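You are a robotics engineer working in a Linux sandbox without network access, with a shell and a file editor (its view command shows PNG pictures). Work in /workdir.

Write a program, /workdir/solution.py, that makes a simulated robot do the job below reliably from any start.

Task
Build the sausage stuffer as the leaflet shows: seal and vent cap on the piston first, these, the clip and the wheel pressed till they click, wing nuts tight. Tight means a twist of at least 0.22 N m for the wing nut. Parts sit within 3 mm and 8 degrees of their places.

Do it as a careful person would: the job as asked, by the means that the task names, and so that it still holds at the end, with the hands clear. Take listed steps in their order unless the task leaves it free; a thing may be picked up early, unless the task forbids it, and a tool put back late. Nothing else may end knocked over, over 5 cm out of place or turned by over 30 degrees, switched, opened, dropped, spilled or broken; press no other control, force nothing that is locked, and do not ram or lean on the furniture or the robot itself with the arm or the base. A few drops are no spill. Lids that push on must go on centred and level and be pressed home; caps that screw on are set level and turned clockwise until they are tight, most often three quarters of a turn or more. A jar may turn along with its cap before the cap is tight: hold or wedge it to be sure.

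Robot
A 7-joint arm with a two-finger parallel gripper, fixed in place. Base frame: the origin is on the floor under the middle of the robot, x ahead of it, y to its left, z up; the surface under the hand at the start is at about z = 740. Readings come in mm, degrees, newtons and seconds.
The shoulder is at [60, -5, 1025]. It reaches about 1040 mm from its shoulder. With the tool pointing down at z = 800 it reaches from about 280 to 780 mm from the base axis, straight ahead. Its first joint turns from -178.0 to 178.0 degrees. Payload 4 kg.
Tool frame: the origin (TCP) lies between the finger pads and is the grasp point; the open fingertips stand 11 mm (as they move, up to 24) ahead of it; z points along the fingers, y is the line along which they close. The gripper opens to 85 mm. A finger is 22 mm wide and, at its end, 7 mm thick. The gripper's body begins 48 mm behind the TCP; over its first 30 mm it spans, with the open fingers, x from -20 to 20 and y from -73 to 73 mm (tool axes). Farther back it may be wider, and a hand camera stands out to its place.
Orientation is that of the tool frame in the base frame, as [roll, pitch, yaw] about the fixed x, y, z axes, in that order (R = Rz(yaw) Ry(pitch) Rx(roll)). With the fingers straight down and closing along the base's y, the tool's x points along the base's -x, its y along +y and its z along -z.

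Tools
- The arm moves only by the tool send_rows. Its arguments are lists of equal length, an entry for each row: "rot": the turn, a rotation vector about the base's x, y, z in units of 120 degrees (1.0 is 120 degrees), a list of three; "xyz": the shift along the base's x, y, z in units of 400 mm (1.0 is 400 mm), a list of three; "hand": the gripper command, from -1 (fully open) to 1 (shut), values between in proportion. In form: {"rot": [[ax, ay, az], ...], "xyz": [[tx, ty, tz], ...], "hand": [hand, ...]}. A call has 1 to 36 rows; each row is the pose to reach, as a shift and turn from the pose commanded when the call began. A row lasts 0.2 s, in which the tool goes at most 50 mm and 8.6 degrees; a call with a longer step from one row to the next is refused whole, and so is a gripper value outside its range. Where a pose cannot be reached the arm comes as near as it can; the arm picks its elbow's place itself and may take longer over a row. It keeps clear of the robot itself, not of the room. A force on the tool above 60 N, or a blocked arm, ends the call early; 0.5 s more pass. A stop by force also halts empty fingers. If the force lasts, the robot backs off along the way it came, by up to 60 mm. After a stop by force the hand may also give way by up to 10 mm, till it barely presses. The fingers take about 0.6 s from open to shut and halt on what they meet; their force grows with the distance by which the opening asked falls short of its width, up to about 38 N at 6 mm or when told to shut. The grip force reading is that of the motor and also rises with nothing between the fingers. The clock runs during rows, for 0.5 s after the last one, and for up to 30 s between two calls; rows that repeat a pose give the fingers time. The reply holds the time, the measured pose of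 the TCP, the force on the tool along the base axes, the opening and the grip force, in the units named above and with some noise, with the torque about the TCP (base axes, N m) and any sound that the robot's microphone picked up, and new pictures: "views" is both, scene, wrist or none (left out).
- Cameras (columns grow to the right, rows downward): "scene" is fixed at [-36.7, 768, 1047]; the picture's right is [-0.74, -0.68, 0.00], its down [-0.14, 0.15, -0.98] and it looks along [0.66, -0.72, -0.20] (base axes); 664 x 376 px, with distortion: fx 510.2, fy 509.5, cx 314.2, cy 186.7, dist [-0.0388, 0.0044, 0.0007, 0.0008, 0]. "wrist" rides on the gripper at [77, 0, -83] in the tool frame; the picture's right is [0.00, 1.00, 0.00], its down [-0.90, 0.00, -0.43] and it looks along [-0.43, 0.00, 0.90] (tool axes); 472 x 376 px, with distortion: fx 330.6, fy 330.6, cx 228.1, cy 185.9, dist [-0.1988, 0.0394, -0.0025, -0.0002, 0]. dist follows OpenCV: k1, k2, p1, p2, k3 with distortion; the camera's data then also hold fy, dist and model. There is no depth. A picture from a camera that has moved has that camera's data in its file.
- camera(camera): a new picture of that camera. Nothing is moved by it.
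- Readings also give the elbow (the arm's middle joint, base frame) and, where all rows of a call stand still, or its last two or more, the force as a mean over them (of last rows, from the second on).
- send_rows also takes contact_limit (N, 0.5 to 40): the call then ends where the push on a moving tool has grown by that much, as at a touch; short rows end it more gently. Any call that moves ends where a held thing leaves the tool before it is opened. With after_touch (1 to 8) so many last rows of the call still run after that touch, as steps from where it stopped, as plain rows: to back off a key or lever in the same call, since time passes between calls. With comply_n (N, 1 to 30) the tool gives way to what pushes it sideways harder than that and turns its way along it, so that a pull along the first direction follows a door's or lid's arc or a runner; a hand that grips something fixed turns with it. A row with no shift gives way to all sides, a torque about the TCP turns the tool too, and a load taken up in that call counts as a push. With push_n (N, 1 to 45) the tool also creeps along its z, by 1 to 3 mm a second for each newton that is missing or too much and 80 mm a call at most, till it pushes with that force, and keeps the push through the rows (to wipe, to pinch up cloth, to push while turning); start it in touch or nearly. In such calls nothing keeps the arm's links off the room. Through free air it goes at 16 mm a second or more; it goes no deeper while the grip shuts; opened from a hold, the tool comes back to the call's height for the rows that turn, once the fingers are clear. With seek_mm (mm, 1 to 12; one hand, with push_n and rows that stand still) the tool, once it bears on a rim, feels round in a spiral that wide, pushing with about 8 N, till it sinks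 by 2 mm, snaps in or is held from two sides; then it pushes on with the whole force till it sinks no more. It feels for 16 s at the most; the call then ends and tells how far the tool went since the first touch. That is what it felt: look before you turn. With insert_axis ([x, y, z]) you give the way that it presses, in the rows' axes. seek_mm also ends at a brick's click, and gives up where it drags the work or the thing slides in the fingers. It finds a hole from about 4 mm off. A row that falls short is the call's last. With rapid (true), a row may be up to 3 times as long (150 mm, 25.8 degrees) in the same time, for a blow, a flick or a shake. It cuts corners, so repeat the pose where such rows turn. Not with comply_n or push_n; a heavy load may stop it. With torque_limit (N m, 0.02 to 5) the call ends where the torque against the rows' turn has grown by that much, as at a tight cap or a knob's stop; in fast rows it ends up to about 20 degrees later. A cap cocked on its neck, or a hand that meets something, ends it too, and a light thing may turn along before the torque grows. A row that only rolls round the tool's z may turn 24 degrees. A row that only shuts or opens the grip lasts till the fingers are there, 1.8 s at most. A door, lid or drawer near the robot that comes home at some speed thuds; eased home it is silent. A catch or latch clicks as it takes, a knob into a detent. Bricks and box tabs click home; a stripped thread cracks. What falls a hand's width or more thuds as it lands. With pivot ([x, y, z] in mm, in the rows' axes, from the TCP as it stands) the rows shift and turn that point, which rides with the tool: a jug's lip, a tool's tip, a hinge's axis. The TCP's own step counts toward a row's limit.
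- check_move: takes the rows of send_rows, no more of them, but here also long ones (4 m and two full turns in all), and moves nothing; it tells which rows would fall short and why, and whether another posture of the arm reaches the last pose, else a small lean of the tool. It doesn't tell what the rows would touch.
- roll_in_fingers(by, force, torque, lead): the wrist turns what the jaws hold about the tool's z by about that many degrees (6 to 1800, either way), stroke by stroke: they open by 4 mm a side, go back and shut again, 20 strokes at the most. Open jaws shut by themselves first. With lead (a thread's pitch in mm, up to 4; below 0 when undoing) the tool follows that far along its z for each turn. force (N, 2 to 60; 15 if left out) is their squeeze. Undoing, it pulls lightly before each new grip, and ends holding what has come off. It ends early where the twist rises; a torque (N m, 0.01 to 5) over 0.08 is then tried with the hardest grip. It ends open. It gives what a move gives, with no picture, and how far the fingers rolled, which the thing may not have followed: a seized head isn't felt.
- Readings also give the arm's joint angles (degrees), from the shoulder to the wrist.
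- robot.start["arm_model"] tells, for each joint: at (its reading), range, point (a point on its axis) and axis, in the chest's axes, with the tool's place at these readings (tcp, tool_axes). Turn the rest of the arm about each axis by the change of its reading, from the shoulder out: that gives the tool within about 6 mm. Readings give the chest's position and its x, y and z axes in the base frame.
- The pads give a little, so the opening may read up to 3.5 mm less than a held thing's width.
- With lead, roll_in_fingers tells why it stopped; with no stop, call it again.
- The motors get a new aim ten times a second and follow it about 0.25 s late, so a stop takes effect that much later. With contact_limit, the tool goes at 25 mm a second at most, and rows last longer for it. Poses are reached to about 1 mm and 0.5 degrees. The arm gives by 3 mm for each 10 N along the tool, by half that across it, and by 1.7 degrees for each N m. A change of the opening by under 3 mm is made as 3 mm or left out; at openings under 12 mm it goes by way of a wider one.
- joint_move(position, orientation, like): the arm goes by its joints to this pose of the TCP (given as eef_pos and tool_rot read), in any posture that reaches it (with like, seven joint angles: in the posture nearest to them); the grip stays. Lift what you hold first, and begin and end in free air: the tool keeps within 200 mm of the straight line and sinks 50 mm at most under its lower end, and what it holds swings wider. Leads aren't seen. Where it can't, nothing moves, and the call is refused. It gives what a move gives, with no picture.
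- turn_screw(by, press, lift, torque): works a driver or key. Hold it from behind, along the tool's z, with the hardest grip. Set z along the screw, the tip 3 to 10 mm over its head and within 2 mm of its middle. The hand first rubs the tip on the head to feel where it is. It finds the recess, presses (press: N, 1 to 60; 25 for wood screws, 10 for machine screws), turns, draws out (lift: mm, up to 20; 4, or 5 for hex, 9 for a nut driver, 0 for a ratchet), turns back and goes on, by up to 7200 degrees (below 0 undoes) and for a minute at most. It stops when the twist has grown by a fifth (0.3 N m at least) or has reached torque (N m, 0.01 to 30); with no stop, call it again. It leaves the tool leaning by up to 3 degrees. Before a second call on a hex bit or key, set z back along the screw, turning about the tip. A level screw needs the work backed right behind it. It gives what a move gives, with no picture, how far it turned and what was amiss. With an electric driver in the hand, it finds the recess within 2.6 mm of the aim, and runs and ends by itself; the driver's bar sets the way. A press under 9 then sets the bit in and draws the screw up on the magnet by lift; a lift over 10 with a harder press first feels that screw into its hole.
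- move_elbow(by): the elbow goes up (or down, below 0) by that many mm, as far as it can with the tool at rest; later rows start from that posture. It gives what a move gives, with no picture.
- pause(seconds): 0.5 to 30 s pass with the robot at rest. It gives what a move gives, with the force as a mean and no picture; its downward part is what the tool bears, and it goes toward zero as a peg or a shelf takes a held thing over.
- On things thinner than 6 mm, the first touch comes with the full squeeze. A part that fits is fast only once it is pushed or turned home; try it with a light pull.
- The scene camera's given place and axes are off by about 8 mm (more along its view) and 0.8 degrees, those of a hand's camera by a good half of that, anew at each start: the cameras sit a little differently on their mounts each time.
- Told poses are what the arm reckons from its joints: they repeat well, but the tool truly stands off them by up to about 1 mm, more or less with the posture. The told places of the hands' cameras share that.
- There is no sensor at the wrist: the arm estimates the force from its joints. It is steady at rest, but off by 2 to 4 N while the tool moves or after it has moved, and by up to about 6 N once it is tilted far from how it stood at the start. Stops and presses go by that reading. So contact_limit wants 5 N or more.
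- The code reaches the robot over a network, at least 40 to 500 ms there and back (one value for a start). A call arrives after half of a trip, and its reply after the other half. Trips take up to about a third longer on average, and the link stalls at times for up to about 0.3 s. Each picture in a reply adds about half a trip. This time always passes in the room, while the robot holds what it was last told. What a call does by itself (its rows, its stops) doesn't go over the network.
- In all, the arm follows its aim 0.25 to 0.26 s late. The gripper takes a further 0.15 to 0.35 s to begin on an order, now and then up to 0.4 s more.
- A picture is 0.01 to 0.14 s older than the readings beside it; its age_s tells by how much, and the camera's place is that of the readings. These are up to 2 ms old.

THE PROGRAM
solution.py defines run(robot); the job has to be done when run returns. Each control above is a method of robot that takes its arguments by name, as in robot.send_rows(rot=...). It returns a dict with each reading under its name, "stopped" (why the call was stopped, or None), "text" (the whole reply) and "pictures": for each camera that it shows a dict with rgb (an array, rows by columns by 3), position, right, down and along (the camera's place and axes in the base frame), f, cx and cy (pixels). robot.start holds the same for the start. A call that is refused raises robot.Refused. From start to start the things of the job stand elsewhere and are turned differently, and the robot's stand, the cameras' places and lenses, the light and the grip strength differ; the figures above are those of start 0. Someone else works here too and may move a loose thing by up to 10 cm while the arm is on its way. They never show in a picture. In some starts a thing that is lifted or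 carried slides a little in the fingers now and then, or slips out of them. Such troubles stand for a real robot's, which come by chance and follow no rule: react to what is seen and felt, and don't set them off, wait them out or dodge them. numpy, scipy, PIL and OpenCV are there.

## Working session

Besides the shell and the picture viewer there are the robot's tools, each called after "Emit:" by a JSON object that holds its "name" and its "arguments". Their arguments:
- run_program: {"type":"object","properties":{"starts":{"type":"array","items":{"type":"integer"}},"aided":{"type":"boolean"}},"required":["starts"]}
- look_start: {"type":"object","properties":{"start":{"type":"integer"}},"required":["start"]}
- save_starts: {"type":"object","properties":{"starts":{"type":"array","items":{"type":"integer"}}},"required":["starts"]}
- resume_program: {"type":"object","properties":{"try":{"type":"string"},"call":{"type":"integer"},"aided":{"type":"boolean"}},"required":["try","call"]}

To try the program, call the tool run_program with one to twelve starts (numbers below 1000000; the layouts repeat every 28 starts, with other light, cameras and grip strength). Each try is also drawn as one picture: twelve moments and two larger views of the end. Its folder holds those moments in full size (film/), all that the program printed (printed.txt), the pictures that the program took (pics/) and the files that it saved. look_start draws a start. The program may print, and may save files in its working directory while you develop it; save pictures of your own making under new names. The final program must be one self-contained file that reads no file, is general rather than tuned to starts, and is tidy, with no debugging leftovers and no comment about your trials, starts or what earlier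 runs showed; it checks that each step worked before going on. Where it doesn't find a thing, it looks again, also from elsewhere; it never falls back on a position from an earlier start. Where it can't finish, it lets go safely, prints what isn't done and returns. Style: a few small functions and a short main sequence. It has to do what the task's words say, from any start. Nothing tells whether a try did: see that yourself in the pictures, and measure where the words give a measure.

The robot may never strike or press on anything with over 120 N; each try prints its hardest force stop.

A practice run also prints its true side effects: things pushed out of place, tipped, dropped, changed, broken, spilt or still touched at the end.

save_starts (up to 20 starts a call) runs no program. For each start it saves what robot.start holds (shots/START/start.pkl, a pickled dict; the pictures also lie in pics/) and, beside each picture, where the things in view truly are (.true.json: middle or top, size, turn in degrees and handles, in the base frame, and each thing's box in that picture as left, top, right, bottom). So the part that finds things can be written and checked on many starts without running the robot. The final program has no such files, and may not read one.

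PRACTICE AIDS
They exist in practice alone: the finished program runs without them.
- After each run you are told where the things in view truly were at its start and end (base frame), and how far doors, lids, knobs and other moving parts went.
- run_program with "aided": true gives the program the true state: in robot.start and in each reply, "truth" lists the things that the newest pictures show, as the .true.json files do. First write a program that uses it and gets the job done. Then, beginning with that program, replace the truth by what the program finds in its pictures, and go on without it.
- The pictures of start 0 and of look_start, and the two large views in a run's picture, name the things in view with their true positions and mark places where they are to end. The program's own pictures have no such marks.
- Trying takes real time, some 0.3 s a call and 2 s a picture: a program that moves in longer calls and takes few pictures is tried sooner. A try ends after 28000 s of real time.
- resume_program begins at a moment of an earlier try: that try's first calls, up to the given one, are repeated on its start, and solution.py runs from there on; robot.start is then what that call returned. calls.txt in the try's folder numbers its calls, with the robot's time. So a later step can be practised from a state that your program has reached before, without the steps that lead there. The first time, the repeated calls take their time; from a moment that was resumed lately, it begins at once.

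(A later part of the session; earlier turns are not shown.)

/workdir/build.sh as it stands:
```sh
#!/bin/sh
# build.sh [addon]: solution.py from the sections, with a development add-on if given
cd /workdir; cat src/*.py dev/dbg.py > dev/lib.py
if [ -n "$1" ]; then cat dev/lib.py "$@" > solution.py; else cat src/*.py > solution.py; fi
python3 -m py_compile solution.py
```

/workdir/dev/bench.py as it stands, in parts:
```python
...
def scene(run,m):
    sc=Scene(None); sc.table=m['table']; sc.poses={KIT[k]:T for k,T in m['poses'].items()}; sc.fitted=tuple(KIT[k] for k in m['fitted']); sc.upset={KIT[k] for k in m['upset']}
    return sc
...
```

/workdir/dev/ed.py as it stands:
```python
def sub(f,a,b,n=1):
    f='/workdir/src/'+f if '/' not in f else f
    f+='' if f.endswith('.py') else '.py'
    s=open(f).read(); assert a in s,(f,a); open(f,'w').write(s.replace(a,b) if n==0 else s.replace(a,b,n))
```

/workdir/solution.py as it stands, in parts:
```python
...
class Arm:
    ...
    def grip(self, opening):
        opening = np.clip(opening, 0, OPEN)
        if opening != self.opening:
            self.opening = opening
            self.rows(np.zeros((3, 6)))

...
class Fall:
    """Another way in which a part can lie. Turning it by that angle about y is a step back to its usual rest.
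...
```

```bash
cd /workdir; cat src/d_vision.py src/e_search.py
```

```text
# ---------------------------------------------------------------- pictures

class Shot:
    """A picture of the hand camera. Things in it are pairs of a mesh and a pose."""

    def __init__(self, picture, tool, gap):
        self.picture, self.tool, self.fingers = picture, tool, (gripper(round(gap), False), tool)
        self.image = cv2.GaussianBlur(picture['rgb'].astype(np.float32), (0, 0), 0.7)
        self.camera = np.eye(4)
        self.camera[:3] = np.transpose([picture[key] for key in ('right', 'down', 'along', 'position')])

    def pixels(self, points, pose=np.eye(4)):
        """Where points, given in a frame with that pose, lie in the picture."""
        points = put(inv(self.camera) @ pose, points)
        x, y = np.moveaxis(np.clip(points[..., :2] / np.maximum(points[..., 2:], 1), -1.2, 1.2), -1, 0)
        p, (k1, k2, p1, p2, _) = self.picture, self.picture['dist']
        r = x * x + y * y
        gain = 1 + k1 * r + k2 * r * r
        return np.stack([p['cx'] + p['f'] * (x * gain + 2 * p1 * x * y + p2 * (r + 2 * x * x)),
                         p['cy'] + p['fy'] * (y * gain + p1 * (r + 2 * y * y) + 2 * p2 * x * y)], -1)

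    def shows(self, pixels):
        return ((pixels > 3) & (pixels < np.array(self.image.shape[1::-1]) - 4)).all(-1)

    def cover(self, things, margin=2):
        """The mask of the pixels that the things cover."""
        mask = np.zeros(self.image.shape[:2], np.uint8)
        for mesh, pose in things:
            for quad in self.pixels(mesh.quads, pose).round().astype(np.int32):
                cv2.fillConvexPoly(mask, quad, 1)
        return cv2.dilate(mask, np.ones((2 * margin + 1,) * 2)) > 0

    def coloured(self, colour, table):
        """The mask of the pixels that have this colour."""
        r, g, b = np.moveaxis(np.log((cv2.GaussianBlur(self.image, (0, 0), 0.7) + 6) / (table + 6)), -1, 0)
        tones = r - g, b - g, g, r + b - 2 * g
        return np.all([(low < tone) & (tone < high) for tone, (low, high) in zip(tones, colour)], 0)

    def sees(self, points, mesh, pose, others):
        """Which of the mesh's points are in the picture, and not hidden."""
        seen = self.shows(self.pixels(points, pose))
        for blind, at in (self.fingers, (mesh, pose), *others):
            seen[seen] = ~blind.hides(put(inv(at), self.camera[:3, 3]), put(inv(at) @ pose, points[seen]))
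        return seen

    def fill(self, mask, mesh, pose, others):
        """The share of the mesh's visible surface that lies in the mask."""
        points = mesh.surface(2)
        pixels = self.pixels(points[self.sees(points, mesh, pose, others)], pose).round().astype(int)
        return mask[pixels[:, 1], pixels[:, 0]].sum() / (len(pixels) + 10)

    def edges(self, mesh, pose, others):
        """The mesh's visible edge points, their pixels and the edges' normals in the picture."""
        eye = put(inv(pose), self.camera[:3, 3])
        scale = norm(eye) / self.picture['f']
        points, along = mesh.outline(eye, 3 * scale)
        pixels = self.pixels(points, pose)
        along = self.pixels(points + along * scale, pose) - pixels
        seen = self.sees(points, mesh, pose, others) & (norm(along, axis=1) > 0.3)
        return points[seen], pixels[seen], along[seen, ::-1] * (1, -1) / norm(along[seen], axis=1, keepdims=True)

    @cached_property
    def grain(self):
        """For each pixel, the doubled angle of its gradient as a vector, whose length nears 1 on an edge."""
        y, x = np.gradient(self.image, axis=(0, 1)) / np.sqrt(self.image.mean(2, keepdims=True) + 20)
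        xx, xy, yy = (cv2.GaussianBlur(term.sum(2), (0, 0), 0.6) for term in (x * x, x * y, y * y))
        return np.dstack([xx - yy, 2 * xy]) * (~self.cover([self.fingers]) / (xx + yy + 0.15))[..., None]

    def rate(self, pixels, normals):
        """How clearly an edge with that normal lies at each pixel (up to 1)."""
        x, y = normals.T
        return (sample(self.grain, pixels) * np.c_[x * x - y * y, 2 * x * y]).sum(-1)

    def seek(self, pixels, normals, reach):
        """How far along each normal the likeliest edge lies, and how strong it is."""
        marks = np.arange(-reach - 1, reach + 1.1, 0.5)
        lines = pixels[:, None] + marks[:, None] * normals[:, None]
        shade = np.mean([sample(self.image, lines + normals[:, None, ::-1] * (side, -side), cv2.INTER_CUBIC)
                         for side in (-1.2, 0, 1.2)], 0)
        slope = norm(shade[:, 2:] - shade[:, :-2], axis=2) / np.sqrt(shade[:, 1:-1].mean(2).clip(0) + 20)
        a, b, c, marks = slope[:, :-2], slope[:, 1:-1], slope[:, 2:], marks[2:-2]
        merit = np.where((b >= a) & (b > c), np.sqrt(b) * np.exp(-(marks / reach) ** 2), 0)
        best = np.arange(len(pixels)), merit.argmax(1)
        a, b, c = a[best], b[best], c[best]
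        return marks[best[1]] + (a - c) / np.minimum(a - 2 * b + c, -1e-6) / 4, np.where(merit[best] > 0, b, 0)


def sample(image, pixels, kind=cv2.INTER_LINEAR):
    """The image's values at a table of pixels; zero outside it."""
    return cv2.remap(image.astype(np.float32), pixels.astype(np.float32), None, kind)


def scan(mesh, pose, shots, others, shifts):
    """For each of the shifts, how many of the mesh's edges it puts on those of the pictures."""
    merit = -norm(shifts, axis=1) / 10
    for shot in shots:
        points, _, normals = shot.edges(mesh, pose, others)
        if len(points):
            merit += shot.rate(shot.pixels(put(pose, points) + shifts[:, None]), normals).sum(1)
    return merit


def fit(mesh, shots, others, place, spread, start, reaches):
    """Finds the numbers x, each about zero within its spread, at which the mesh's edges at the pose place(x, shot)
    lie on those of the pictures. Also tells what share of its edges were found there."""
    x = np.divide(start, np.maximum(spread, 1e-6))
    for reach in reaches:
        rows = [np.zeros((0, len(x) + 2))]
        for shot in shots:
            points, pixels, normals = shot.edges(mesh, place(x * spread, shot), others)
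            if len(points):
                nudged = (place((x + dx) * spread, shot) for dx in np.eye(len(x)) / 100)
                slopes = [100 * ((shot.pixels(points, pose) - pixels) * normals).sum(1) for pose in nudged]
                rows.append(np.column_stack([*slopes, *shot.seek(pixels, normals, reach)]))
        *slopes, offsets, strengths = np.vstack(rows).T
        slopes, trust, step = np.array(slopes), np.minimum(strengths / 0.6, 1) ** 2, 0 * x
        for k in range(6):
            weights = trust / (1 + ((offsets - step @ slopes) / (reach / (3 + k) + 0.15)) ** 2) / 4
            step = np.linalg.solve(slopes * weights @ slopes.T + np.eye(len(x)), slopes * weights @ offsets - x)
        x += step
    return x * spread, (trust * np.exp(-(offsets - step @ slopes) ** 2)).sum() / (len(trust) + 10) * (1.4 if mesh.clear else 1)


SLIDING = 20, 20, 0, 0, 0, 20            # how far a part can be off on the table: along x, y, z and about them
SLIPPING = 2.5, 0.8, 2.5, 1, 4, 1        # the same in the fingers, in the tool's axes
FINE = 4, 3, 2, 2


def align(mesh, pose, shots, others, spread=SLIDING, axes=None):
    """The pose near the given one that the pictures show, and how well they show it (0 to 1)."""
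    axes = frame(pose[:3, 3]) if axes is None else axes
    shots = [shot for shot in shots if shot.shows(shot.pixels(mesh.corners, pose)).any()]

    def place(x, shot=None):
        return axes @ twist(x) @ inv(axes) @ pose
    shifts = grid(*(np.arange(-n, n + 1) for n in np.minimum(np.multiply(spread[:3], 3.2), 8).astype(int))).reshape(-1, 3)
    turns = grid(*((0, -2, 2, -4, 4, -6, 6) if s > 3 else [0] for s in spread[3:])).reshape(-1, 3)
    merits = np.array([scan(mesh, place(np.r_[0, 0, 0, turn]), shots, others, shifts @ axes[:3, :3].T) for turn in turns])
    turn, shift = np.unravel_index(merits.argmax(), merits.shape)
    starts = {(0,) * 6, (*shifts[shift], *turns[turn])}
    x, match = max((fit(mesh, shots, others, place, spread, start, FINE) for start in starts), key=lambda found: found[1])
    return place(x), match


def tumble(mesh, pose, masks, others):
    """Like align, for a thing that may lie askew on another. Masks tell where each picture has its colour.
    Poses are drawn at random, lifted toward the camera and tilted, and then ever closer about the best ones."""
    body = np.random.permutation(mesh.surface(2))[:100]
    pivot = put(pose, body).mean(0)
    shots = [shot for shot in masks if shot.shows(shot.pixels(mesh.corners, pose)).any()] or list(masks)
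    ray = np.r_[shots[0].camera[:3, 3] - pivot, 0, 0, 0]
    steps = np.random.normal(0, (4, 4, 2, 15, 15, 15), (400, 6)) + np.random.uniform(0, 40, (400, 1)) * ray / ray[2]

    def place(x, shot=None):
        return frame(pivot) @ twist(best.mean(0) + x) @ frame(-pivot) @ pose

    def scattered(points):
        turns = Rotation.from_rotvec(-steps[:, 3:], degrees=True).as_matrix()
        return (put(pose, points) - pivot) @ turns + pivot + steps[:, None, :3]
    for k in range(12):
        low = scattered(body)[..., 2].min(1) - TABLE
        merit = -abs(low - low.clip(-2, 40)) / 5 - norm(steps[:, 3:], axis=1) / 400
        for shot in shots:
            merit += sample(masks[shot], shot.pixels(scattered(body))).mean(1)
            if k > 1 and len((edges := shot.edges(mesh, place(0), others))[0]):
                merit += shot.rate(shot.pixels(scattered(edges[0][::2])), edges[2][::2]).sum(1) / (len(edges[0]) / 2 + 5)
        best = steps[merit.argsort()[-40:]]
        steps = np.random.multivariate_normal(best.mean(0), 1.7 * np.cov(best.T), len(steps))
    x, match = fit(mesh, shots, others, place, (5, 5, 5, 8, 8, 8), np.zeros(6), (6,) + FINE)
    return place(x), match


def calibrate(pose, shots):
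    """The stand's pose, and the error in the camera's told place, from views of the stand."""
    def place(x, shot):
        return shot.camera @ inv(twist(x[6:])) @ inv(shot.camera) @ moved(pose, x[:6])
    x, match = fit(STAND.mesh, shots, [], place, SLIDING + (8, 8, 8, 1, 1, 1), np.zeros(12), (14, 12, 10, 8, 6) + FINE)
    return moved(pose, x[:6]), twist(x[6:]), match


def orient(part, pose, shots, others, angles=range(0, 360, 3), least=-np.inf):
    """The pose turned about the part's axis so that one of its marks lies where the pictures show it;
    if none shows with more than the least merit, it is turned by the first of the angles."""
    def merit(mark, pose):
        seen = [(shot, *shot.edges(mark, pose, [(part.mesh, pose), *others])[1:]) for shot in shots]
        return sum((shot.rate(pixels[None], normals) - 0.25).sum() for shot, pixels, normals in seen if len(pixels))
    options = product(part.marks, (pose @ spin(angle) for angle in angles))
    return max(options, key=lambda pair: max(least, merit(*pair)))[1]


def pallor(pose, shot):
    """How light the barrel is where it should be at that pose: at its milky bottom or, if it lies, at its white rim."""
    if abs(pose[2, 2]) > 0.7:
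        rings = put(pose, lathe([(20, 0)], sides=48))
    else:
        rings = put(pose, lathe([(38.8, z) for z in range(108, 118)], sides=48))
        rings = rings[:, rings[0, :, 2] > rings[0, :, 2].mean() + 25]
    return np.log(np.median(sample(shot.image[..., 0], shot.pixels(rings)), axis=1).max() + 6)


def hollow(pose, shots):
    """How much darker than its rim the middle of the lying cap's end is: over 0.7 at a hole, and just 0.7 if unseen."""
    shot = min(shots, key=lambda shot: put(inv(pose), shot.camera[:3, 3])[2])
    eye = put(inv(pose), shot.camera[:3, 3])
    if -eye[2] < 0.45 * norm(eye):
        return 0.7
    face = grid(np.arange(-2.5, 2.6, 0.5), np.arange(-6, 6.1, 0.5), [0])[:, :, 0]
    blue = cv2.blur(sample(shot.image, shot.pixels(face, pose))[..., 2], (3, 3)) + 4
    return np.log(np.minimum(blue[:, :8].max(1), blue[:, -8:].max(1)) / blue[:, 9:-9].min(1)).max()


# ---------------------------------------------------------------- searching the table

CORNER, CELLS = np.array([150, -500]), (900, 1400)           # of the table's maps, whose cells are 1 mm wide


def plane(height, middle=CORNER, radius=np.inf):
    """Points 2 mm apart at that height above the table: all over it, or around a middle."""
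    low, high = np.maximum(CORNER, middle[:2] - radius), np.minimum(CORNER + CELLS, middle[:2] + radius)
    return grid(np.arange(low[0], high[0], 2), np.arange(low[1], high[1], 2), [TABLE + height])[:, :, 0]


def table_colour(shots):
    """The commonest colour ahead of the robot."""
    ahead = plane(0, np.array([590, 200]), 200)[::3, ::3]
    colours = np.vstack([sample(shot.image, shot.pixels(ahead))[shot.shows(shot.pixels(ahead))] for shot in shots])
    tints = np.log(colours[:, ::2] + 6) - np.log(colours[:, 1:2] + 6)
    counts, *marks = np.histogram2d(*tints.T, bins=[np.arange(-1, 1, 0.04)] * 2)
    peak = [mark[k] + 0.02 for mark, k in zip(marks, np.unravel_index(counts.argmax(), counts.shape))]
    return np.median(colours[norm(tints - peak, axis=1) < 0.06], axis=0)


def spot(part, rest, shots, others, table, middle=CORNER, radius=np.inf):
    """The likeliest poses of the part in that rest, with how well its colour fills its outline and the table's surrounds it."""
    body = put(rest, part.mesh.surface(1.5))
    slabs = (body[abs(body[:, 2] - level) < 13.5] for level in range(13, 120, 13))
    body = max(slabs, key=lambda slab: len(np.unique(slab[:, :2] // 2, axis=0)))            # its broadest layer
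    colours = [part.colour] + [SEAL.colour, CAP.colour] * (part is PISTON) + [STEEL] * (part is PISTON and rest is not part.rest)
    centre = (body.min(0) + body.max(0)) / 2
    points, sums = plane(centre[2], middle, radius), 0
    for shot in shots:
        own = np.any([shot.coloured(colour, table) for colour in colours], 0)
        masks = own, shot.coloured(GREEN, table), np.ones(own.shape)
        sums += sample(np.dstack(masks) * ~shot.cover([shot.fingers, *others])[..., None], shot.pixels(points))
    own, green, _ = np.moveaxis(2 * sums / (sums[..., 2:] + 0.1) - 1, -1, 0)
    yaws, merits = range(0, 360, 360 if part in (SEAL, PISTON) and rest is part.rest else 10), []
    for yaw in yaws:
        half = int(norm(body - centre, axis=1).max() / 2) + 8
        inside = np.zeros((2 * half + 1,) * 2, np.float32)
        inside[tuple((put(spin(yaw), body - centre)[:, :2] / 2 + half).round().astype(int).T)] = 1
        halo = cv2.dilate(inside, np.ones((13, 13))) - cv2.dilate(inside, np.ones((5, 5)))
        merits.append(cv2.filter2D(own, -1, inside / inside.sum()) + cv2.filter2D(green / 3 - own, -1, halo / halo.sum()))
    merits = np.array(merits) / 2.33
    for _ in range(3):
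        turn, x, y = np.unravel_index(merits.argmax(), merits.shape)
        for k in range(turn, turn - len(yaws), -3):
            if k == turn or merits[k, x, y] > max(0.5, merits[turn, x, y] - 0.12):
                yield frame(points[x, y], (0, 0, yaws[k])) @ frame(-centre) @ rest, merits[turn, x, y]
        merits[:, norm(points - points[x, y], axis=2) < 25] = -1


def chart(shots, things, table):
    """A height map of what else stands on the table: each spot is as high as no picture sees past it."""
    def seen(masks, level):
        return np.any([sample(mask, shot.pixels(plane(level))) > 0.5 for mask, shot in zip(masks, shots)], 0)
    greens = [np.uint8(shot.coloured(GREEN, table) & ~shot.cover([shot.fingers])) for shot in shots]
    greens = [cv2.morphologyEx(green, cv2.MORPH_OPEN, np.ones((3, 3))) for green in greens]
    bare = cv2.erode(np.uint8(seen(greens, 0)), np.ones((9, 9)))
    outlines, _ = cv2.findContours(bare, cv2.RETR_EXTERNAL, cv2.CHAIN_APPROX_SIMPLE)
    taken = cv2.fillConvexPoly(np.zeros(plane(0).shape[:2], np.uint8), cv2.convexHull(max(outlines, key=cv2.contourArea)), 1)
    heights, clear = TABLE - 1 + np.float32(taken), [green | shot.cover(things, 4) for green, shot in zip(greens, shots)]
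    for low, high in pairwise((4, 25, 50, 90, 140, 200, 270)):
        taken = cv2.morphologyEx(taken & ~seen(clear, low), cv2.MORPH_OPEN, np.ones((5, 5)))
        heights[taken > 0] = TABLE + high
    return heights.repeat(2, 0).repeat(2, 1)
```

```bash
cd /workdir; cat src/f_plan.py; cat dev/x5.py; cat dev/verdict.py; awk 'length > 130 {print FILENAME": "FNR": "length}' src/*.py
```

```text
# ---------------------------------------------------------------- room to move

BLOCKED = 100                            # the cost of each loose part that is in the way
HEADROOM = 20                            # how far above other things a part is carried
SLACK = 16                               # how much wider than a part the fingers come down on it


def cells(points):
    return tuple(np.clip((points[:, :2] - CORNER).round().astype(int), 0, np.subtract(CELLS, 1)).T)


class Room:
    """Height maps of the table with things on it, one with a tight margin and one with a wide one."""

    def __init__(self, clutter, things, movable):
        heights, owners = clutter.copy(), np.uint8(clutter > TABLE) * 255
        for part, (mesh, pose) in things.items():
            points = put(pose, mesh.surface(1.5))
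            np.maximum.at(heights, cells(points), np.float32(points[:, 2]))
            owners[cells(points)] = KIT.index(part) if part in movable else 255
        margin = cv2.getStructuringElement(cv2.MORPH_ELLIPSE, (7, 7))
        self.tight, self.owners = cv2.dilate(heights, margin), cv2.dilate(owners, margin)
        self.wide, self.known = cv2.dilate(heights, np.ones((25, 25))), {}

    def hits(self, points):
        """The movable parts that lie at or above the points; None stands for anything else."""
        owners = self.owners[cells(points)][points[:, 2] < self.tight[cells(points)]]
        return [KIT[k] if 0 < k < len(KIT) else None for k in np.unique(owners)]

    def cost(self, pose, opening, load=None):
        """How awkward it is to bring the hand straight down to the pose; infinite if it cannot be done."""
        key = opening, (pose.round(2) + 0).tobytes()
            self.known[key] = np.inf
            if (worst := strain(pose, cruising(pose, load))) < 1:
                points = reach_of(pose, opening)
                if None not in (hits := self.hits(points)):
                    near = (points[:, 2] < self.wide[cells(points)] + 8).sum()
                    self.known[key] = worst ** 6 + np.sqrt(near) / 30 + BLOCKED * len(hits)

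    def gripping(self, part, pose, grips, slack=SLACK):
        """The cost of each grip on the part at that pose."""
        return np.array([self.cost(pose @ grip.pose, grip.width + slack, put(inv(grip.pose), part.mesh.bounds))
                         + grip.cost + 3 * abs(pose[2] @ grip.pose[:, 1]) for grip in grips])

    def seating(self, part, host):
        """The cost of each way round (rows) and grip (columns) of seating the part on its host at that pose."""
        costs = np.array([self.gripping(part, up(host, part.short) @ seat, part.grips, 10) for seat in seats(part)])
        return costs + (self.tamping(part, host).min() if part.short else 0)

    def tamping(self, part, host):
        return self.gripping(part, up(host, 4) @ part.seat, part.tamps, 0)

    def turning(self, fall, pose):
        return self.gripping(fall.part, pose, fall.turns).min()

    def skim(self, corners, start, turn, points):
        """Poses, a row apart, that lead from the start by way of the corners, making that turn
        and keeping the points, which ride with the tool, just above all things."""
        marks = np.r_[0, np.cumsum(norm(np.diff(corners, axis=0), axis=1))]
        shares = np.linspace(0, 1, int(max(marks[-1] / 20, norm(turn) / 5)) + 2)
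        shifts = np.transpose([np.interp(shares * marks[-1], marks, axis) for axis in (corners - corners[0]).T])
        poses = [moved(start, np.r_[shift, 0, turn * share]) for shift, share in zip(shifts, shares)]
        lifts = [(self.wide[cells(at)] - at[:, 2]).max() + HEADROOM for at in (put(pose, points) for pose in poses)]
        apart = abs(np.subtract.outer(*[np.arange(len(poses))] * 2))
        return [up(*pair) for pair in zip(poses, (lifts - 25 * (apart - 1).clip(0)).max(1))]

    def routes(self, start, goal, fingers, load):
        """Ways to carry the load (points in the tool frame) to the goal; first those that keep low and off the table's edge."""
        step, inland = change(start, goal), cv2.distanceTransform(np.uint8(self.wide >= TABLE), cv2.DIST_L2, 5)
        corners = start[:2, 3] + np.outer((0, 0.5, 1), step[:2])
        aside = np.outer((0, 1, 0), spin(heading(*step))[:2, 1])
        turns = [step[3:]] + [step[3:] * (1 - 360 / norm(step[3:]))] * bool(norm(step[3:]) > 45)

        def risk(poses):
            loads = (put(pose, load) for pose in poses)
            return sum(at[:, 2].min() - TABLE + 40 + 3 * max(0, 60 - inland[cells(at)].min()) for at in loads)
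        return sorted((self.skim(corners + aside * detour, start, turn, np.vstack([fingers, load]))
                       for turn in turns for detour in range(-280, 281, 70)), key=risk)

    def spots(self, part, rest, near, shunned):
        """Free places for the part in that rest, the best first: near one point and away from another."""
        points = plane(0)[::8, ::8].reshape(-1, 3)
        clearance = cv2.distanceTransform(np.uint8(self.tight == TABLE), cv2.DIST_L2, 5)[cells(points)]
        slack = np.minimum(clearance, norm(points - shunned, axis=1) - 110)
        slack -= norm(put(rest, part.mesh.corners)[:, :2], axis=1).max()
        merit = np.minimum(slack, 45) - abs(norm((points - SHOULDER)[:, :2], axis=1) - 530) / 5 - norm(points - near, axis=1) / 15
        merit[slack < 8] = -np.inf
        while np.isfinite(merit.max()):
            yield (point := points[merit.argmax()])
            merit[norm(points - point, axis=1) < 45] = -np.inf


def reach_of(pose, opening):
    """Points all over the hand at that pose."""
    return put(pose, gripper(round(min(opening, OPEN))).surface(6))


def seats(part):
    return [part.seat @ spin(way) for way in part.ways]


def cheapest(options, costs, complaint):
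    if not np.isfinite(costs).any():
        raise Trouble(complaint)
    return options[np.argmin(costs)]


def viewpoint(room, target, distance, yaw, tilt):
    """A pose from which the hand camera faces the target, as near to the wish as there is room for."""
    wishes = product(range(-135, 181, 45), range(-75, 76, 25), range(-50, 51, 10), (0, 40, 90, 200))
    for roll, turn, lean, back in sorted(wishes, key=lambda wish: norm(np.divide(wish, (130, 25, 8, 50)))):
        view = frame(target) @ hand(heading(*target - SHOULDER) + yaw + turn, tilt + lean)
        pose = view @ twist(np.r_[0, 0, 0, LENS_AXIS * roll]) @ frame(-LENS - LENS_AXIS * (distance + back))
        if room.cost(up(pose, -15), OPEN) < 1 and strain(pose, pose) < 1:
            return pose
    raise Trouble('there is no room to look')


def within_reach(stand):
    """The stand's pose, drawn toward the robot until the hand can work straight down on it."""
    offsets = (put(stand, [(0, 0, 0), (62, 0, 0), (-62, 0, 0)]) - SHOULDER) * (1, 1, 0)
    excess = (norm(offsets, axis=1) - (635, 665, 665)).max()
    return frame(-offsets[0] / norm(offsets[0]) * (excess + 5)) @ stand if excess > 0 else stand




# ======== stand the seal on its edge (or turn it over), then fit it
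def run(robot):
    f=Fitter(Counted(robot)); sc,arm=f.scene,f.arm; sc.begin(0)
    try:
        sc.find(SEAL); room=sc.room(SEAL); onto=FLIP.onto
        edge=int(sc.poses[STAND][1,3]/70)==3
        if edge: FLIP.onto=Fall(SEAL,(0,180,0),90,70.6,0,4.5,5).onto
        sc.poses[SEAL]=ends(SEAL,sc.poses[SEAL])[1]
        f.shelve(SEAL); sc.upset.add(SEAL); FLIP.onto=onto; log('#### READY',edge)
        print(edge,persist(f,'seal',partial(f.mount,SEAL)),CTX['n'])
    except Enough: print('cut')
LIMIT=620
# verdict.py RUN: what the logs of a batch tell
import sys,glob,re
for d in sorted(glob.glob('/workdir/runs/%s_*'%sys.argv[1]),key=lambda d:int(d.split('start')[1])):
    L=open(d+'/log.txt').read().split('\n')
    print(d.split('/')[-1],L[-2].split()[0],L[-2].split()[-1],'|',' '.join('%s:%s'%(l.split()[0],l.split('TROUBLE')[1].split(' gap')[0]) for l in L if 'TROUBLE' in l)[:400])
src/c_parts.py: 185: 133
```

```bash
cd /workdir/dev; cat > e_.py <<'EOF'
from ed import sub
sub('h_fitter', """        elif self.part:
            self.scene.poses""", """        elif self.part:
            self.arm.grip(self.width + 10)
            self.scene.poses""")
sub('c_parts', """         *(Fall(nut, (-98, s * 14, 90 - s * 2), 64, 35.5, -3.5, 0.3, 8, leans=([], [-4]), play=21) for nut in NUTS for s in (1, -1)),
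""", """         *(Fall(nut, (-98, s * 14, 90 - s * 2), 64, 35.5, -3.5, 0.3, 8, leans=([], [-4]), play=21)
           for nut in NUTS for s in (1, -1)),
""")
EOF
python3 e_.py; cd ..; python3 - <<'EOF'
import glob
fs=sorted(glob.glob('/workdir/src/*.py'))
for f in fs:
    s=open(f).read().strip('\n')
    open(f,'w').write(s+('\n' if f==fs[-1] else '\n\n\n'))
EOF
./build.sh; python3 - <<'EOF'
import re
s=open('/workdir/solution.py').read()
print(len(s.split('\n')), re.findall(r'\n{4,}',s), max(map(len,s.split('\n'))))
EOF
python3 -m pyflakes solution.py 2>&1 | head; grep -n "#" solution.py | cut -c1-170
```

```text
1527 [] 130
python3.13: No module named pyflakes
16:# ---------------------------------------------------------------- poses (4 x 4; mm and degrees)
69:# ---------------------------------------------------------------- shapes
149:# ---------------------------------------------------------------- the robot
152:CRUISE = TABLE + 205                     # the hand and its load travel above this height
228:        self.load, self.soft = None, False                   # the held part's points in the tool frame; whether it gives way
356:# ---------------------------------------------------------------- the kit
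360:    pose: np.ndarray                     # of the tool, in the part's frame
363:    play: float = 0                      # how much narrower the part may get between the pads, by turning or giving way
364:    soft: bool = False                   # whether it gives way so far that the gap tells nothing
385:    grips: list                          # grips that can seat it
386:    spares: list = ()                    # further grips, good for moving it on the table
387:    tamps: list = ()                     # for a part that clicks: ways to press on it with the fingertips
388:    rest: np.ndarray = field(default_factory=frame)      # its pose when it lies at the table's origin
389:    marks: list = ()                     # details that tell which way a round part faces
390:    ways: list = (0,)                    # the turns about the vertical in which it can go on its seat
392:    seat: np.ndarray = None              # its place in the host's frame
393:    hovers: tuple = ()                   # the heights above its seat at which it is lined up
394:    jam: float = 0                       # if it stops higher above its seat than this, it has not gone in
395:    short: float = 0                     # how far above its seat the fingers have to let go of it
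396:    feels: bool = False                  # whether the grip on it is firm enough to feel for the seat
397:    push: float = 0                      # the force with which the grip presses it home
400:# Colours are ranges of redness, blueness, brightness and (for some) purpleness, as logarithms relative to the table's.
564:# ---------------------------------------------------------------- pictures
687:SLIDING = 20, 20, 0, 0, 0, 20            # how far a part can be off on the table: along x, y, z and about them
688:SLIPPING = 2.5, 0.8, 2.5, 1, 4, 1        # the same in the fingers, in the tool's axes
775:# ---------------------------------------------------------------- searching the table
777:CORNER, CELLS = np.array([150, -500]), (900, 1400)           # of the table's maps, whose cells are 1 mm wide
800:    body = max(slabs, key=lambda slab: len(np.unique(slab[:, :2] // 2, axis=0)))            # its broadest layer
841:# ---------------------------------------------------------------- room to move
843:BLOCKED = 100                            # the cost of each loose part that is in the way
844:HEADROOM = 20                            # how far above other things a part is carried
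845:SLACK = 16                               # how much wider than a part the fingers come down on it
968:# ---------------------------------------------------------------- keeping track of the parts
972:SEEN = 0.35                              # the least match at which a part counts as seen
973:VIVID = SEAL, CAP, CLIP, WHEEL           # the parts whose colour sets them off from what they sit on
982:        self.poses, self.fitted = {}, ()                     # of the loose parts; the parts that sit on their hosts
983:        self.upset, self.blanks = set(), []                  # the parts that may have fallen over; places visited in vain
1189:# ---------------------------------------------------------------- handling the parts
1192:TIGHT = 0.45                             # N m: what the task asks for, and a margin for the noise of the reading
1201:        self.part = self.held = self.origin = None           # the part in hand, its pose there, and where it was taken
1202:        self.width = 0                                       # of what the fingers were last shut on
1203:        self.seats, self.clicks = {}, 0                      # the seats that parts were brought to; the clicks of earlier parts
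1451:        self.shift_seal((*range(-30, 31, 15), *range(120, 241, 15)), 25)         # clear of the piston's vent
1479:            hold[:2, 3] = (hold[:2, 3] + arm.pose[:2, 3]) / 2        # the stud is midway between a stroke's ends
1503:# ---------------------------------------------------------------- the job
```

```bash
cd /workdir; cp -r src old/src_068; ./build.sh dev/log.py dev/x5.py; ls runs | tail -3
```

```text
066_start17
067_start17
067_start25
```

Emit:
{"name": "run_program", "arguments": {"starts": [3,14,0,7], "aided": true}}

```text
start 3: the program crashed; ended at 149 s after 74 calls; force stops 0; side effects: stuffer seal is still touched; picture: runs/068_start3/film.png
truly, at the start (base frame, mm): stuffer stand middle [606.0, 264.0, 824.0], turned -89.0 degrees; stuffer barrel middle [588.0, 437.0, 797.0], turned -29.0 degrees; stuffing nozzle middle [459.0, 368.0, 751.0], turned -95.0 degrees; stuffer piston middle [658.0, 76.0, 822.0], turned -151.0 degrees; stuffer crosshead middle [503.0, 89.0, 751.0], turned 54.0 degrees; nozzle clip middle [673.0, 508.0, 748.0], turned -167.0 degrees; piston seal middle [411.0, 469.0, 745.0], turned -8.0 degrees; vent cap middle [386.0, -56.0, 746.0], turned 164.0 degrees; wing nut middle [378.0, 223.0, 750.0], turned -104.0 degrees; wing nut middle [412.0, 167.0, 750.0], turned 107.0 degrees; hand wheel middle [531.0, -10.0, 752.0], turned 39.0 degrees; yellow sprouting tier middle [466.0, -169.0, 761.0], turned 61.0 degrees; orange sprouting tier middle [641.0, -193.0, 761.0], turned 11.0 degrees; siphon cap middle [488.0, -307.0, 751.0], turned -89.0 degrees
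truly, at the end (base frame, mm): stuffer stand middle [606.0, 264.0, 824.0], turned -89.0 degrees; stuffer barrel middle [588.0, 437.0, 797.0], turned -29.0 degrees; stuffing nozzle middle [459.0, 368.0, 751.0], turned -95.0 degrees; stuffer piston middle [658.0, 76.0, 822.0], turned -151.0 degrees; stuffer crosshead middle [503.0, 89.0, 751.0], turned 54.0 degrees; nozzle clip middle [673.0, 508.0, 748.0], turned -167.0 degrees; piston seal middle [438.0, 460.0, 775.0], turned -165.0 degrees; vent cap middle [386.0, -56.0, 746.0], turned 164.0 degrees; wing nut middle [378.0, 223.0, 750.0], turned -104.0 degrees; wing nut middle [412.0, 167.0, 750.0], turned 107.0 degrees; hand wheel middle [531.0, -10.0, 752.0], turned 39.0 degrees; leaflet middle [853.0, 268.0, 873.0], turned -89.0 degrees
Traceback (most recent call last):
  File "solution.py", line 1732, in run
    f.shelve(SEAL); sc.upset.add(SEAL); FLIP.onto=onto; log('#### READY',edge)
    ~~~~~~~~^^^^^^
  File "solution.py", line 1581, in g
    r=f(self,*a,**k)
  File "solution.py", line 1304, in shelve
    self.set_down(pose)
    ~~~~~~~~~~~~~^^^^^^
  File "solution.py", line 1581, in g
    r=f(self,*a,**k)
  File "solution.py", line 1257, in set_down
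    self.arm.lower(17)
    ~~~~~~~~~~~~~~^^^^
  File "solution.py", line 1581, in g
    r=f(self,*a,**k)
  File "solution.py", line 328, in lower
    self.shift((0, 0, -depth, 0, 0, 0), pace=2, contact_limit=6)
    ~~~~~~~~~~^^^^^^^^^^^^^^^^^^^^^^^^^^^^^^^^^^^^^^^^^^^^^^^^^^
  File "solution.py", line 262, in shift
    if self.rows(np.outer([*marks, marks[-1]], step) / count, **options):
       ~~~~~~~~~^^^^^^^^^^^^^^^^^^^^^^^^^^^^^^^^^^^^^^^^^^^^^^^^^^^^^^^^
  File "solution.py", line 251, in rows
    return self.note(self.robot.send_rows(**self.order(steps), **options))
           ~~~~~~~~~^^^^^^^^^^^^^^^^^^^^^^^^^^^^^^^^^^^^^^^^^^^^^^^^^^^^^^
  File "solution.py", line 1596, in note
    try: return _note(self,o)
                ~~~~~^^^^^^^^
  File "solution.py", line 240, in note
    raise Trouble('it slipped out of the fingers')
<run_path>.Trouble: it slipped out of the fingers

start 14: the program ran to its end; ended at 1259 s after 620 calls; force stops 0; side effects: none; picture: runs/068_start14/film.png
truly, at the start (base frame, mm): stuffer stand middle [610.0, 423.0, 824.0], turned -71.0 degrees; stuffer barrel middle [593.0, 664.0, 797.0], turned 161.0 degrees; stuffing nozzle middle [423.0, 405.0, 751.0], turned -109.0 degrees; stuffer piston middle [619.0, 216.0, 822.0], turned -145.0 degrees; stuffer crosshead middle [478.0, 193.0, 751.0], turned -5.0 degrees; nozzle clip middle [388.0, 587.0, 748.0], turned -42.0 degrees; piston seal middle [428.0, 686.0, 745.0], turned -139.0 degrees; vent cap middle [548.0, 291.0, 746.0], turned 12.0 degrees; wing nut middle [484.0, 563.0, 750.0], turned 158.0 degrees; wing nut middle [727.0, 182.0, 750.0], turned -83.0 degrees; hand wheel middle [679.0, 137.0, 752.0], turned -127.0 degrees; yellow sprouting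 tier middle [466.0, -28.0, 761.0], turned 61.0 degrees; orange sprouting tier middle [641.0, -52.0, 761.0], turned 11.0 degrees
truly, at the end (base frame, mm): stuffer stand middle [610.0, 423.0, 824.0], turned -71.0 degrees; stuffer barrel middle [593.0, 664.0, 797.0], turned 161.0 degrees; stuffing nozzle middle [423.0, 405.0, 751.0], turned -109.0 degrees; stuffer piston middle [610.0, 210.0, 822.0], turned -146.0 degrees; stuffer crosshead middle [478.0, 193.0, 751.0], turned -5.0 degrees; nozzle clip middle [388.0, 587.0, 748.0], turned -42.0 degrees; piston seal middle [591.0, 214.0, 758.0], turned 146.0 degrees; vent cap middle [548.0, 291.0, 746.0], turned 12.0 degrees; wing nut middle [484.0, 563.0, 750.0], turned 158.0 degrees; wing nut middle [727.0, 182.0, 750.0], turned -83.0 degrees; hand wheel middle [679.0, 137.0, 752.0], turned -127.0 degrees; leaflet middle [853.0, 410.0, 873.0], turned -89.0 degrees; orange sprouting tier middle [641.0, -52.0, 761.0], turned 11.0 degrees; yellow sprouting tier middle [466.0, -28.0, 761.0], turned 61.0 degrees
Trying to seal: it slipped out of the fingers.
Trying to seal: it slipped out of the fingers.
Trying to seal: it hung askew on the piston.
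Trying to seal: it slipped out of the fingers.
Trying to seal: it hung askew on the piston.
Trying to seal: it slipped out of the fingers.
cut

start 0: the program crashed; ended at 136 s after 65 calls; force stops 0; side effects: none; picture: runs/068_start0/film.png
truly, at the start (base frame, mm): stuffer stand middle [606.0, 194.0, 824.0], turned -89.0 degrees; stuffer barrel middle [619.0, 444.0, 797.0], turned 85.0 degrees; stuffing nozzle middle [432.0, 255.0, 751.0], turned -78.0 degrees; stuffer piston middle [647.0, 24.0, 822.0], turned -140.0 degrees; stuffer crosshead middle [460.0, -1.0, 751.0], turned -132.0 degrees; nozzle clip middle [374.0, 342.0, 748.0], turned 55.0 degrees; piston seal middle [530.0, 352.0, 745.0], turned -66.0 degrees; vent cap middle [535.0, -75.0, 746.0], turned -151.0 degrees; wing nut middle [432.0, 155.0, 750.0], turned 88.0 degrees; wing nut middle [376.0, 202.0, 750.0], turned -103.0 degrees; hand wheel middle [567.0, -19.0, 752.0], turned 125.0 degrees; yellow sprouting tier middle [466.0, -240.0, 761.0], turned 61.0 degrees; orange sprouting tier middle [641.0, -264.0, 761.0], turned 11.0 degrees; siphon cap middle [488.0, -378.0, 751.0], turned -89.0 degrees; wooden lid knob middle [418.0, -394.0, 754.0], turned -89.0 degrees
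truly, at the end (base frame, mm): stuffer stand middle [606.0, 194.0, 824.0], turned -89.0 degrees; stuffer barrel middle [619.0, 444.0, 797.0], turned 85.0 degrees; stuffing nozzle middle [432.0, 255.0, 751.0], turned -78.0 degrees; stuffer piston middle [647.0, 24.0, 822.0], turned -140.0 degrees; stuffer crosshead middle [460.0, -1.0, 751.0], turned -132.0 degrees; nozzle clip middle [374.0, 342.0, 748.0], turned 55.0 degrees; piston seal middle [533.0, 351.0, 745.0], turned -67.0 degrees; vent cap middle [535.0, -75.0, 746.0], turned -151.0 degrees; wing nut middle [432.0, 155.0, 750.0], turned 88.0 degrees; wing nut middle [376.0, 202.0, 750.0], turned -103.0 degrees; hand wheel middle [567.0, -19.0, 752.0], turned 125.0 degrees; leaflet middle [853.0, 197.0, 873.0], turned -89.0 degrees
Traceback (most recent call last):
  File "solution.py", line 1732, in run
    f.shelve(SEAL); sc.upset.add(SEAL); FLIP.onto=onto; log('#### READY',edge)
    ~~~~~~~~^^^^^^
  File "solution.py", line 1581, in g
    r=f(self,*a,**k)
  File "solution.py", line 1304, in shelve
    self.set_down(pose)
    ~~~~~~~~~~~~~^^^^^^
  File "solution.py", line 1581, in g
    r=f(self,*a,**k)
  File "solution.py", line 1256, in set_down
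    self.carry(up(pose @ inv(self.held), 14), 14)
    ~~~~~~~~~~^^^^^^^^^^^^^^^^^^^^^^^^^^^^^^^^^^^
  File "solution.py", line 1661, in carry
    try: _carry(self,goal,drop)
         ~~~~~~^^^^^^^^^^^^^^^^
  File "solution.py", line 1246, in carry
    arm.follow(way)
    ~~~~~~~~~~^^^^^
  File "solution.py", line 278, in follow
    if self.rows([change(self.pose, pose) for pose in poses[done:done + 35]]):
       ~~~~~~~~~^^^^^^^^^^^^^^^^^^^^^^^^^^^^^^^^^^^^^^^^^^^^^^^^^^^^^^^^^^^^^
  File "solution.py", line 251, in rows
    return self.note(self.robot.send_rows(**self.order(steps), **options))
           ~~~~~~~~~^^^^^^^^^^^^^^^^^^^^^^^^^^^^^^^^^^^^^^^^^^^^^^^^^^^^^^
  File "solution.py", line 1596, in note
    try: return _note(self,o)
                ~~~~~^^^^^^^^
  File "solution.py", line 240, in note
    raise Trouble('it slipped out of the fingers')
<run_path>.Trouble: it slipped out of the fingers

start 7: the program crashed; ended at 144 s after 71 calls; force stops 0; side effects: stuffer seal is still touched; picture: runs/068_start7/film.png
truly, at the start (base frame, mm): stuffer stand middle [686.0, 176.0, 824.0], turned -108.0 degrees; stuffer barrel middle [731.0, 443.0, 797.0], turned 159.0 degrees; stuffing nozzle middle [497.0, 232.0, 751.0], turned -69.0 degrees; stuffer piston middle [502.0, 87.0, 822.0], turned 70.0 degrees; stuffer crosshead middle [501.0, -39.0, 751.0], turned -132.0 degrees; nozzle clip middle [526.0, 328.0, 748.0], turned 46.0 degrees; piston seal middle [609.0, 378.0, 745.0], turned -111.0 degrees; vent cap middle [427.0, 149.0, 746.0], turned 17.0 degrees; wing nut middle [512.0, 464.0, 750.0], turned 91.0 degrees; wing nut middle [601.0, -72.0, 750.0], turned -73.0 degrees; hand wheel middle [643.0, -126.0, 752.0],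 turned -54.0 degrees; yellow sprouting tier middle [537.0, -240.0, 761.0], turned 61.0 degrees; orange sprouting tier middle [712.0, -264.0, 761.0], turned 11.0 degrees
truly, at the end (base frame, mm): stuffer stand middle [686.0, 176.0, 824.0], turned -108.0 degrees; stuffer barrel middle [731.0, 443.0, 797.0], turned 159.0 degrees; stuffer piston middle [502.0, 87.0, 822.0], turned 70.0 degrees; stuffer crosshead middle [501.0, -39.0, 751.0], turned -132.0 degrees; nozzle clip middle [526.0, 328.0, 748.0], turned 46.0 degrees; piston seal middle [628.0, 363.0, 773.0], turned 93.0 degrees; vent cap middle [427.0, 149.0, 746.0], turned 17.0 degrees; wing nut middle [512.0, 464.0, 750.0], turned 91.0 degrees; wing nut middle [601.0, -72.0, 750.0], turned -73.0 degrees; hand wheel middle [643.0, -126.0, 752.0], turned -54.0 degrees; leaflet middle [924.0, 197.0, 873.0], turned -89.0 degrees
Traceback (most recent call last):
  File "solution.py", line 1732, in run
    f.shelve(SEAL); sc.upset.add(SEAL); FLIP.onto=onto; log('#### READY',edge)
    ~~~~~~~~^^^^^^
  File "solution.py", line 1581, in g
    r=f(self,*a,**k)
  File "solution.py", line 1304, in shelve
    self.set_down(pose)
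    ~~~~~~~~~~~~~^^^^^^
  File "solution.py", line 1581, in g
    r=f(self,*a,**k)
  File "solution.py", line 1257, in set_down
    self.arm.lower(17)
    ~~~~~~~~~~~~~~^^^^
  File "solution.py", line 1581, in g
    r=f(self,*a,**k)
  File "solution.py", line 328, in lower
    self.shift((0, 0, -depth, 0, 0, 0), pace=2, contact_limit=6)
    ~~~~~~~~~~^^^^^^^^^^^^^^^^^^^^^^^^^^^^^^^^^^^^^^^^^^^^^^^^^^
  File "solution.py", line 262, in shift
    if self.rows(np.outer([*marks, marks[-1]], step) / count, **options):
       ~~~~~~~~~^^^^^^^^^^^^^^^^^^^^^^^^^^^^^^^^^^^^^^^^^^^^^^^^^^^^^^^^
  File "solution.py", line 251, in rows
    return self.note(self.robot.send_rows(**self.order(steps), **options))
           ~~~~~~~~~^^^^^^^^^^^^^^^^^^^^^^^^^^^^^^^^^^^^^^^^^^^^^^^^^^^^^^
  File "solution.py", line 1596, in note
    try: return _note(self,o)
                ~~~~~^^^^^^^^
  File "solution.py", line 240, in note
    raise Trouble('it slipped out of the fingers')
<run_path>.Trouble: it slipped out of the fingers
```

```bash
cd /workdir; for s in 3 0 7; do echo == $s; tail -12 runs/068_start$s/log.txt | cut -c1-220; tail -5 runs/068_start$s/calls.txt | cut -c1-250; done; echo == 14; grep -n -E "TROUBLE|####|shelve|flip_seal|shift_seal|tamp|left" runs/068_start14/log.txt | cut -c1-200 | head -70
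```

```text
== 3
  52    110 find seal
  56    118  locate seal 0.83+0.75 0.18 0.18 0.45+0.75 [410.9 469.5 740.0 | 0.0 0.0 0.8] est-true (-0.1 0.5 -0.2) yaw 1/-8 tilt 0
  56    118 shelve seal
  56    118  pick seal grip(71)
  56    118   take seal grip(71)
  62    129    align seal d (-0.1 0.0 0.0 0.0 0.0 0.9) m 0.72 [410.8 469.5 749.5 | -180.0 0.0 -178.3] est-true (-0.2 0.5 -0.2) yaw -178/-8 tilt 0
  69    139   TOOK gap 43.6 of 70.6 [404.9 469.2 761.1 | -179.4 -60.3 0.9] (-0.9 0.0 0.7 -0.0 -0.3 -0.0)
  69    139  set_down [439.2 455.4 775.3 | -75.0 -90.0 0.0]
  73    146   CARRY seal checks 1 from [404.9 469.2 761.1 | -179.4 -60.3 0.9] to [442.2 444.2 795.2 | 180.0 29.7 -75.0] q (82 63 2 100 -90 -57 19) (7 61 -50 91 -152 -32 48) elbow 1236.2 h (23 23 22 22 21 21 21 20 20 20 2
  73    146   lower 17
  74    149    . [442.6 444.3 779.5 | 180.0 29.7 -74.9] F (1.3 -1.4 4.4) Tz 0.23 gap 43.6  stopped in row 10: the held thing left the tool; t 
  74    149    TROUBLE it slipped out of the fingers gap 43.6
70 139.3 s check_move
71 140.2 s send_rows
72 145.6 s send_rows
73 146.5 s send_rows
74 149.2 s send_rows
== 0
  49    108  calibrate [615.1 194.5 740.0 | 0.0 0.0 -89.1] (0.6 -0.6 -0.2 0.0 -0.0 0.0) m 0.74
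  49    108 find seal
  53    117  locate seal 0.84+0.75 0.18 0.18 0.45+0.75 [530.7 352.9 740.0 | 0.0 0.0 2.3] est-true (0.7 0.9 -0.2) yaw 2/-66 tilt 0
  53    117 shelve seal
  53    117  pick seal grip(71)
  53    117   take seal grip(71)
  58    126    align seal d (0.9 -0.0 0.0 -0.0 0.0 -1.5) m 0.65 [531.6 352.9 749.5 | -180.0 0.0 150.8] est-true (1.6 0.9 -0.2) yaw 151/-66 tilt 0
  62    133   TOOK gap 41.2 of 70.6 [528.2 356.0 763.7 | -179.9 44.9 150.8] (0.8 0.0 2.1 0.0 -0.1 0.0)
  62    133  set_down [481.7 365.1 772.7 | 0.0 -68.0 165.0]
  65    136   . [528.0 358.8 788.1 | 177.1 44.6 147.3] F (-0.7 -1.8 2.5) Tz 0.10 gap 43.2  stopped in row 2: the held thing left the tool; th 
  65    136   CARRY seal checks 1 from [528.2 356.0 763.7 | -179.9 44.9 150.8] to [467.4 369.0 785.6 | 180.0 -67.1 -15.0] q (61 59 4 86 59 52 47) (61 56 3 87 58 52 46) elbow 1259.0 h (22 22 21 20 20 21 21 21 24 28 0)
  65    136   TROUBLE it slipped out of the fingers gap 43.2
61 130.7 s send_rows
62 132.7 s send_rows
63 133.2 s check_move
64 134.7 s send_rows
65 135.6 s send_rows
== 7
  51    105 find seal
  55    114  locate seal 0.87+0.75 0.18 0.18 0.45+0.75 [610.5 378.4 740.0 | 0.0 0.0 0.9] est-true (1.5 0.4 -0.2) yaw 1/-111 tilt 0
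  55    114 shelve seal
  55    114  pick seal grip(71)
  55    114   take seal grip(71)
  60    123    align seal d (-1.9 -0.9 0.0 0.0 0.0 -0.8) m 0.40 [608.6 377.5 749.5 | -180.0 0.0 165.1] est-true (-0.4 -0.5 -0.2) yaw 165/-111 tilt 0
  64    129   TOOK gap 43.6 of 70.6 [605.0 379.2 763.7 | 179.8 45.0 164.9] (1.2 0.0 1.7 -0.0 0.0 -0.0)
  64    129  set_down [625.6 364.0 772.7 | 0.0 -68.0 180.0]
  70    141   CARRY seal checks 1 from [605.0 379.2 763.7 | 179.8 45.0 164.9] to [611.0 364.0 785.0 | 180.0 -67.0 -0.0] q (57 60 8 84 66 38 56) (92 86 64 104 -17 -11 -70) elbow 1047.9 h (22 22 21 20 20 21 21 21 25 28 0)
  70    141   lower 17
  71    144    . [610.9 363.7 768.6 | 179.5 -67.4 0.3] F (1.0 0.3 -0.1) Tz 0.19 gap 43.6  stopped in row 10: the held thing left the tool; t 
  71    144    TROUBLE it slipped out of the fingers gap 43.6
67 138.3 s send_rows
68 139.2 s send_rows
69 140.2 s send_rows
70 141.2 s send_rows
71 143.9 s send_rows
== 14
23:  53    121 shelve seal
33:  70    159 #### READY False
69: 142    304  tamp seal
80: 158    330   . [604.6 215.6 792.1 | 180.0 -54.1 -10.0] F (0.9 0.0 1.7) Tz -0.02 gap 58.8  stopped in row 2: the held thing left the tool; th 
81: 159    331  flip_seal
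88: 177    366   shift_seal  25
93: 188    393    . [588.2 218.8 791.8 | 180.0 -60.2 -7.9] F (0.1 -0.4 0.9) Tz 0.03 gap 59.6  stopped in row 6: the held thing left the tool; th 
94: 188    393    TROUBLE it slipped out of the fingers gap 59.6
122: 255    531     shift_seal  0
127: 269    562      . [586.7 219.2 793.2 | -169.8 -67.3 -24.7] F (0.5 -1.1 0.3) Tz -0.02 gap 62.4  stopped in row 5: the held thing left the tool; th 
128: 269    562      TROUBLE it slipped out of the fingers gap 62.4
151: 327    684     shift_seal  0
157: 346    724     TROUBLE it hung askew on the piston gap 81.2
170: 365    758  tamp seal
181: 384    795   . [602.5 214.3 791.8 | 179.9 -53.8 -11.2] F (1.1 0.6 2.2) Tz -0.14 gap 58.4  stopped in row 2: the held thing left the tool; th 
182: 385    796  flip_seal
189: 403    831   shift_seal  25
194: 415    860    . [585.3 217.0 790.8 | -179.5 -59.8 -11.2] F (1.3 -0.6 3.0) Tz 0.05 gap 62.4  stopped in row 6: the held thing left the tool; th 
195: 415    860    TROUBLE it slipped out of the fingers gap 62.4
223: 482    998     shift_seal  0
229: 504   1041     TROUBLE it hung askew on the piston gap 81.2
242: 523   1075  tamp seal
253: 549   1120   . [597.9 212.0 792.5 | 179.9 -54.1 -12.7] F (0.9 2.0 2.0) Tz -0.28 gap 59.2  stopped in row 2: the held thing left the tool; th 
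254: 550   1121  flip_seal
261: 568   1155   shift_seal  25
266: 584   1189    TROUBLE it slipped out of the fingers gap 64.0
```

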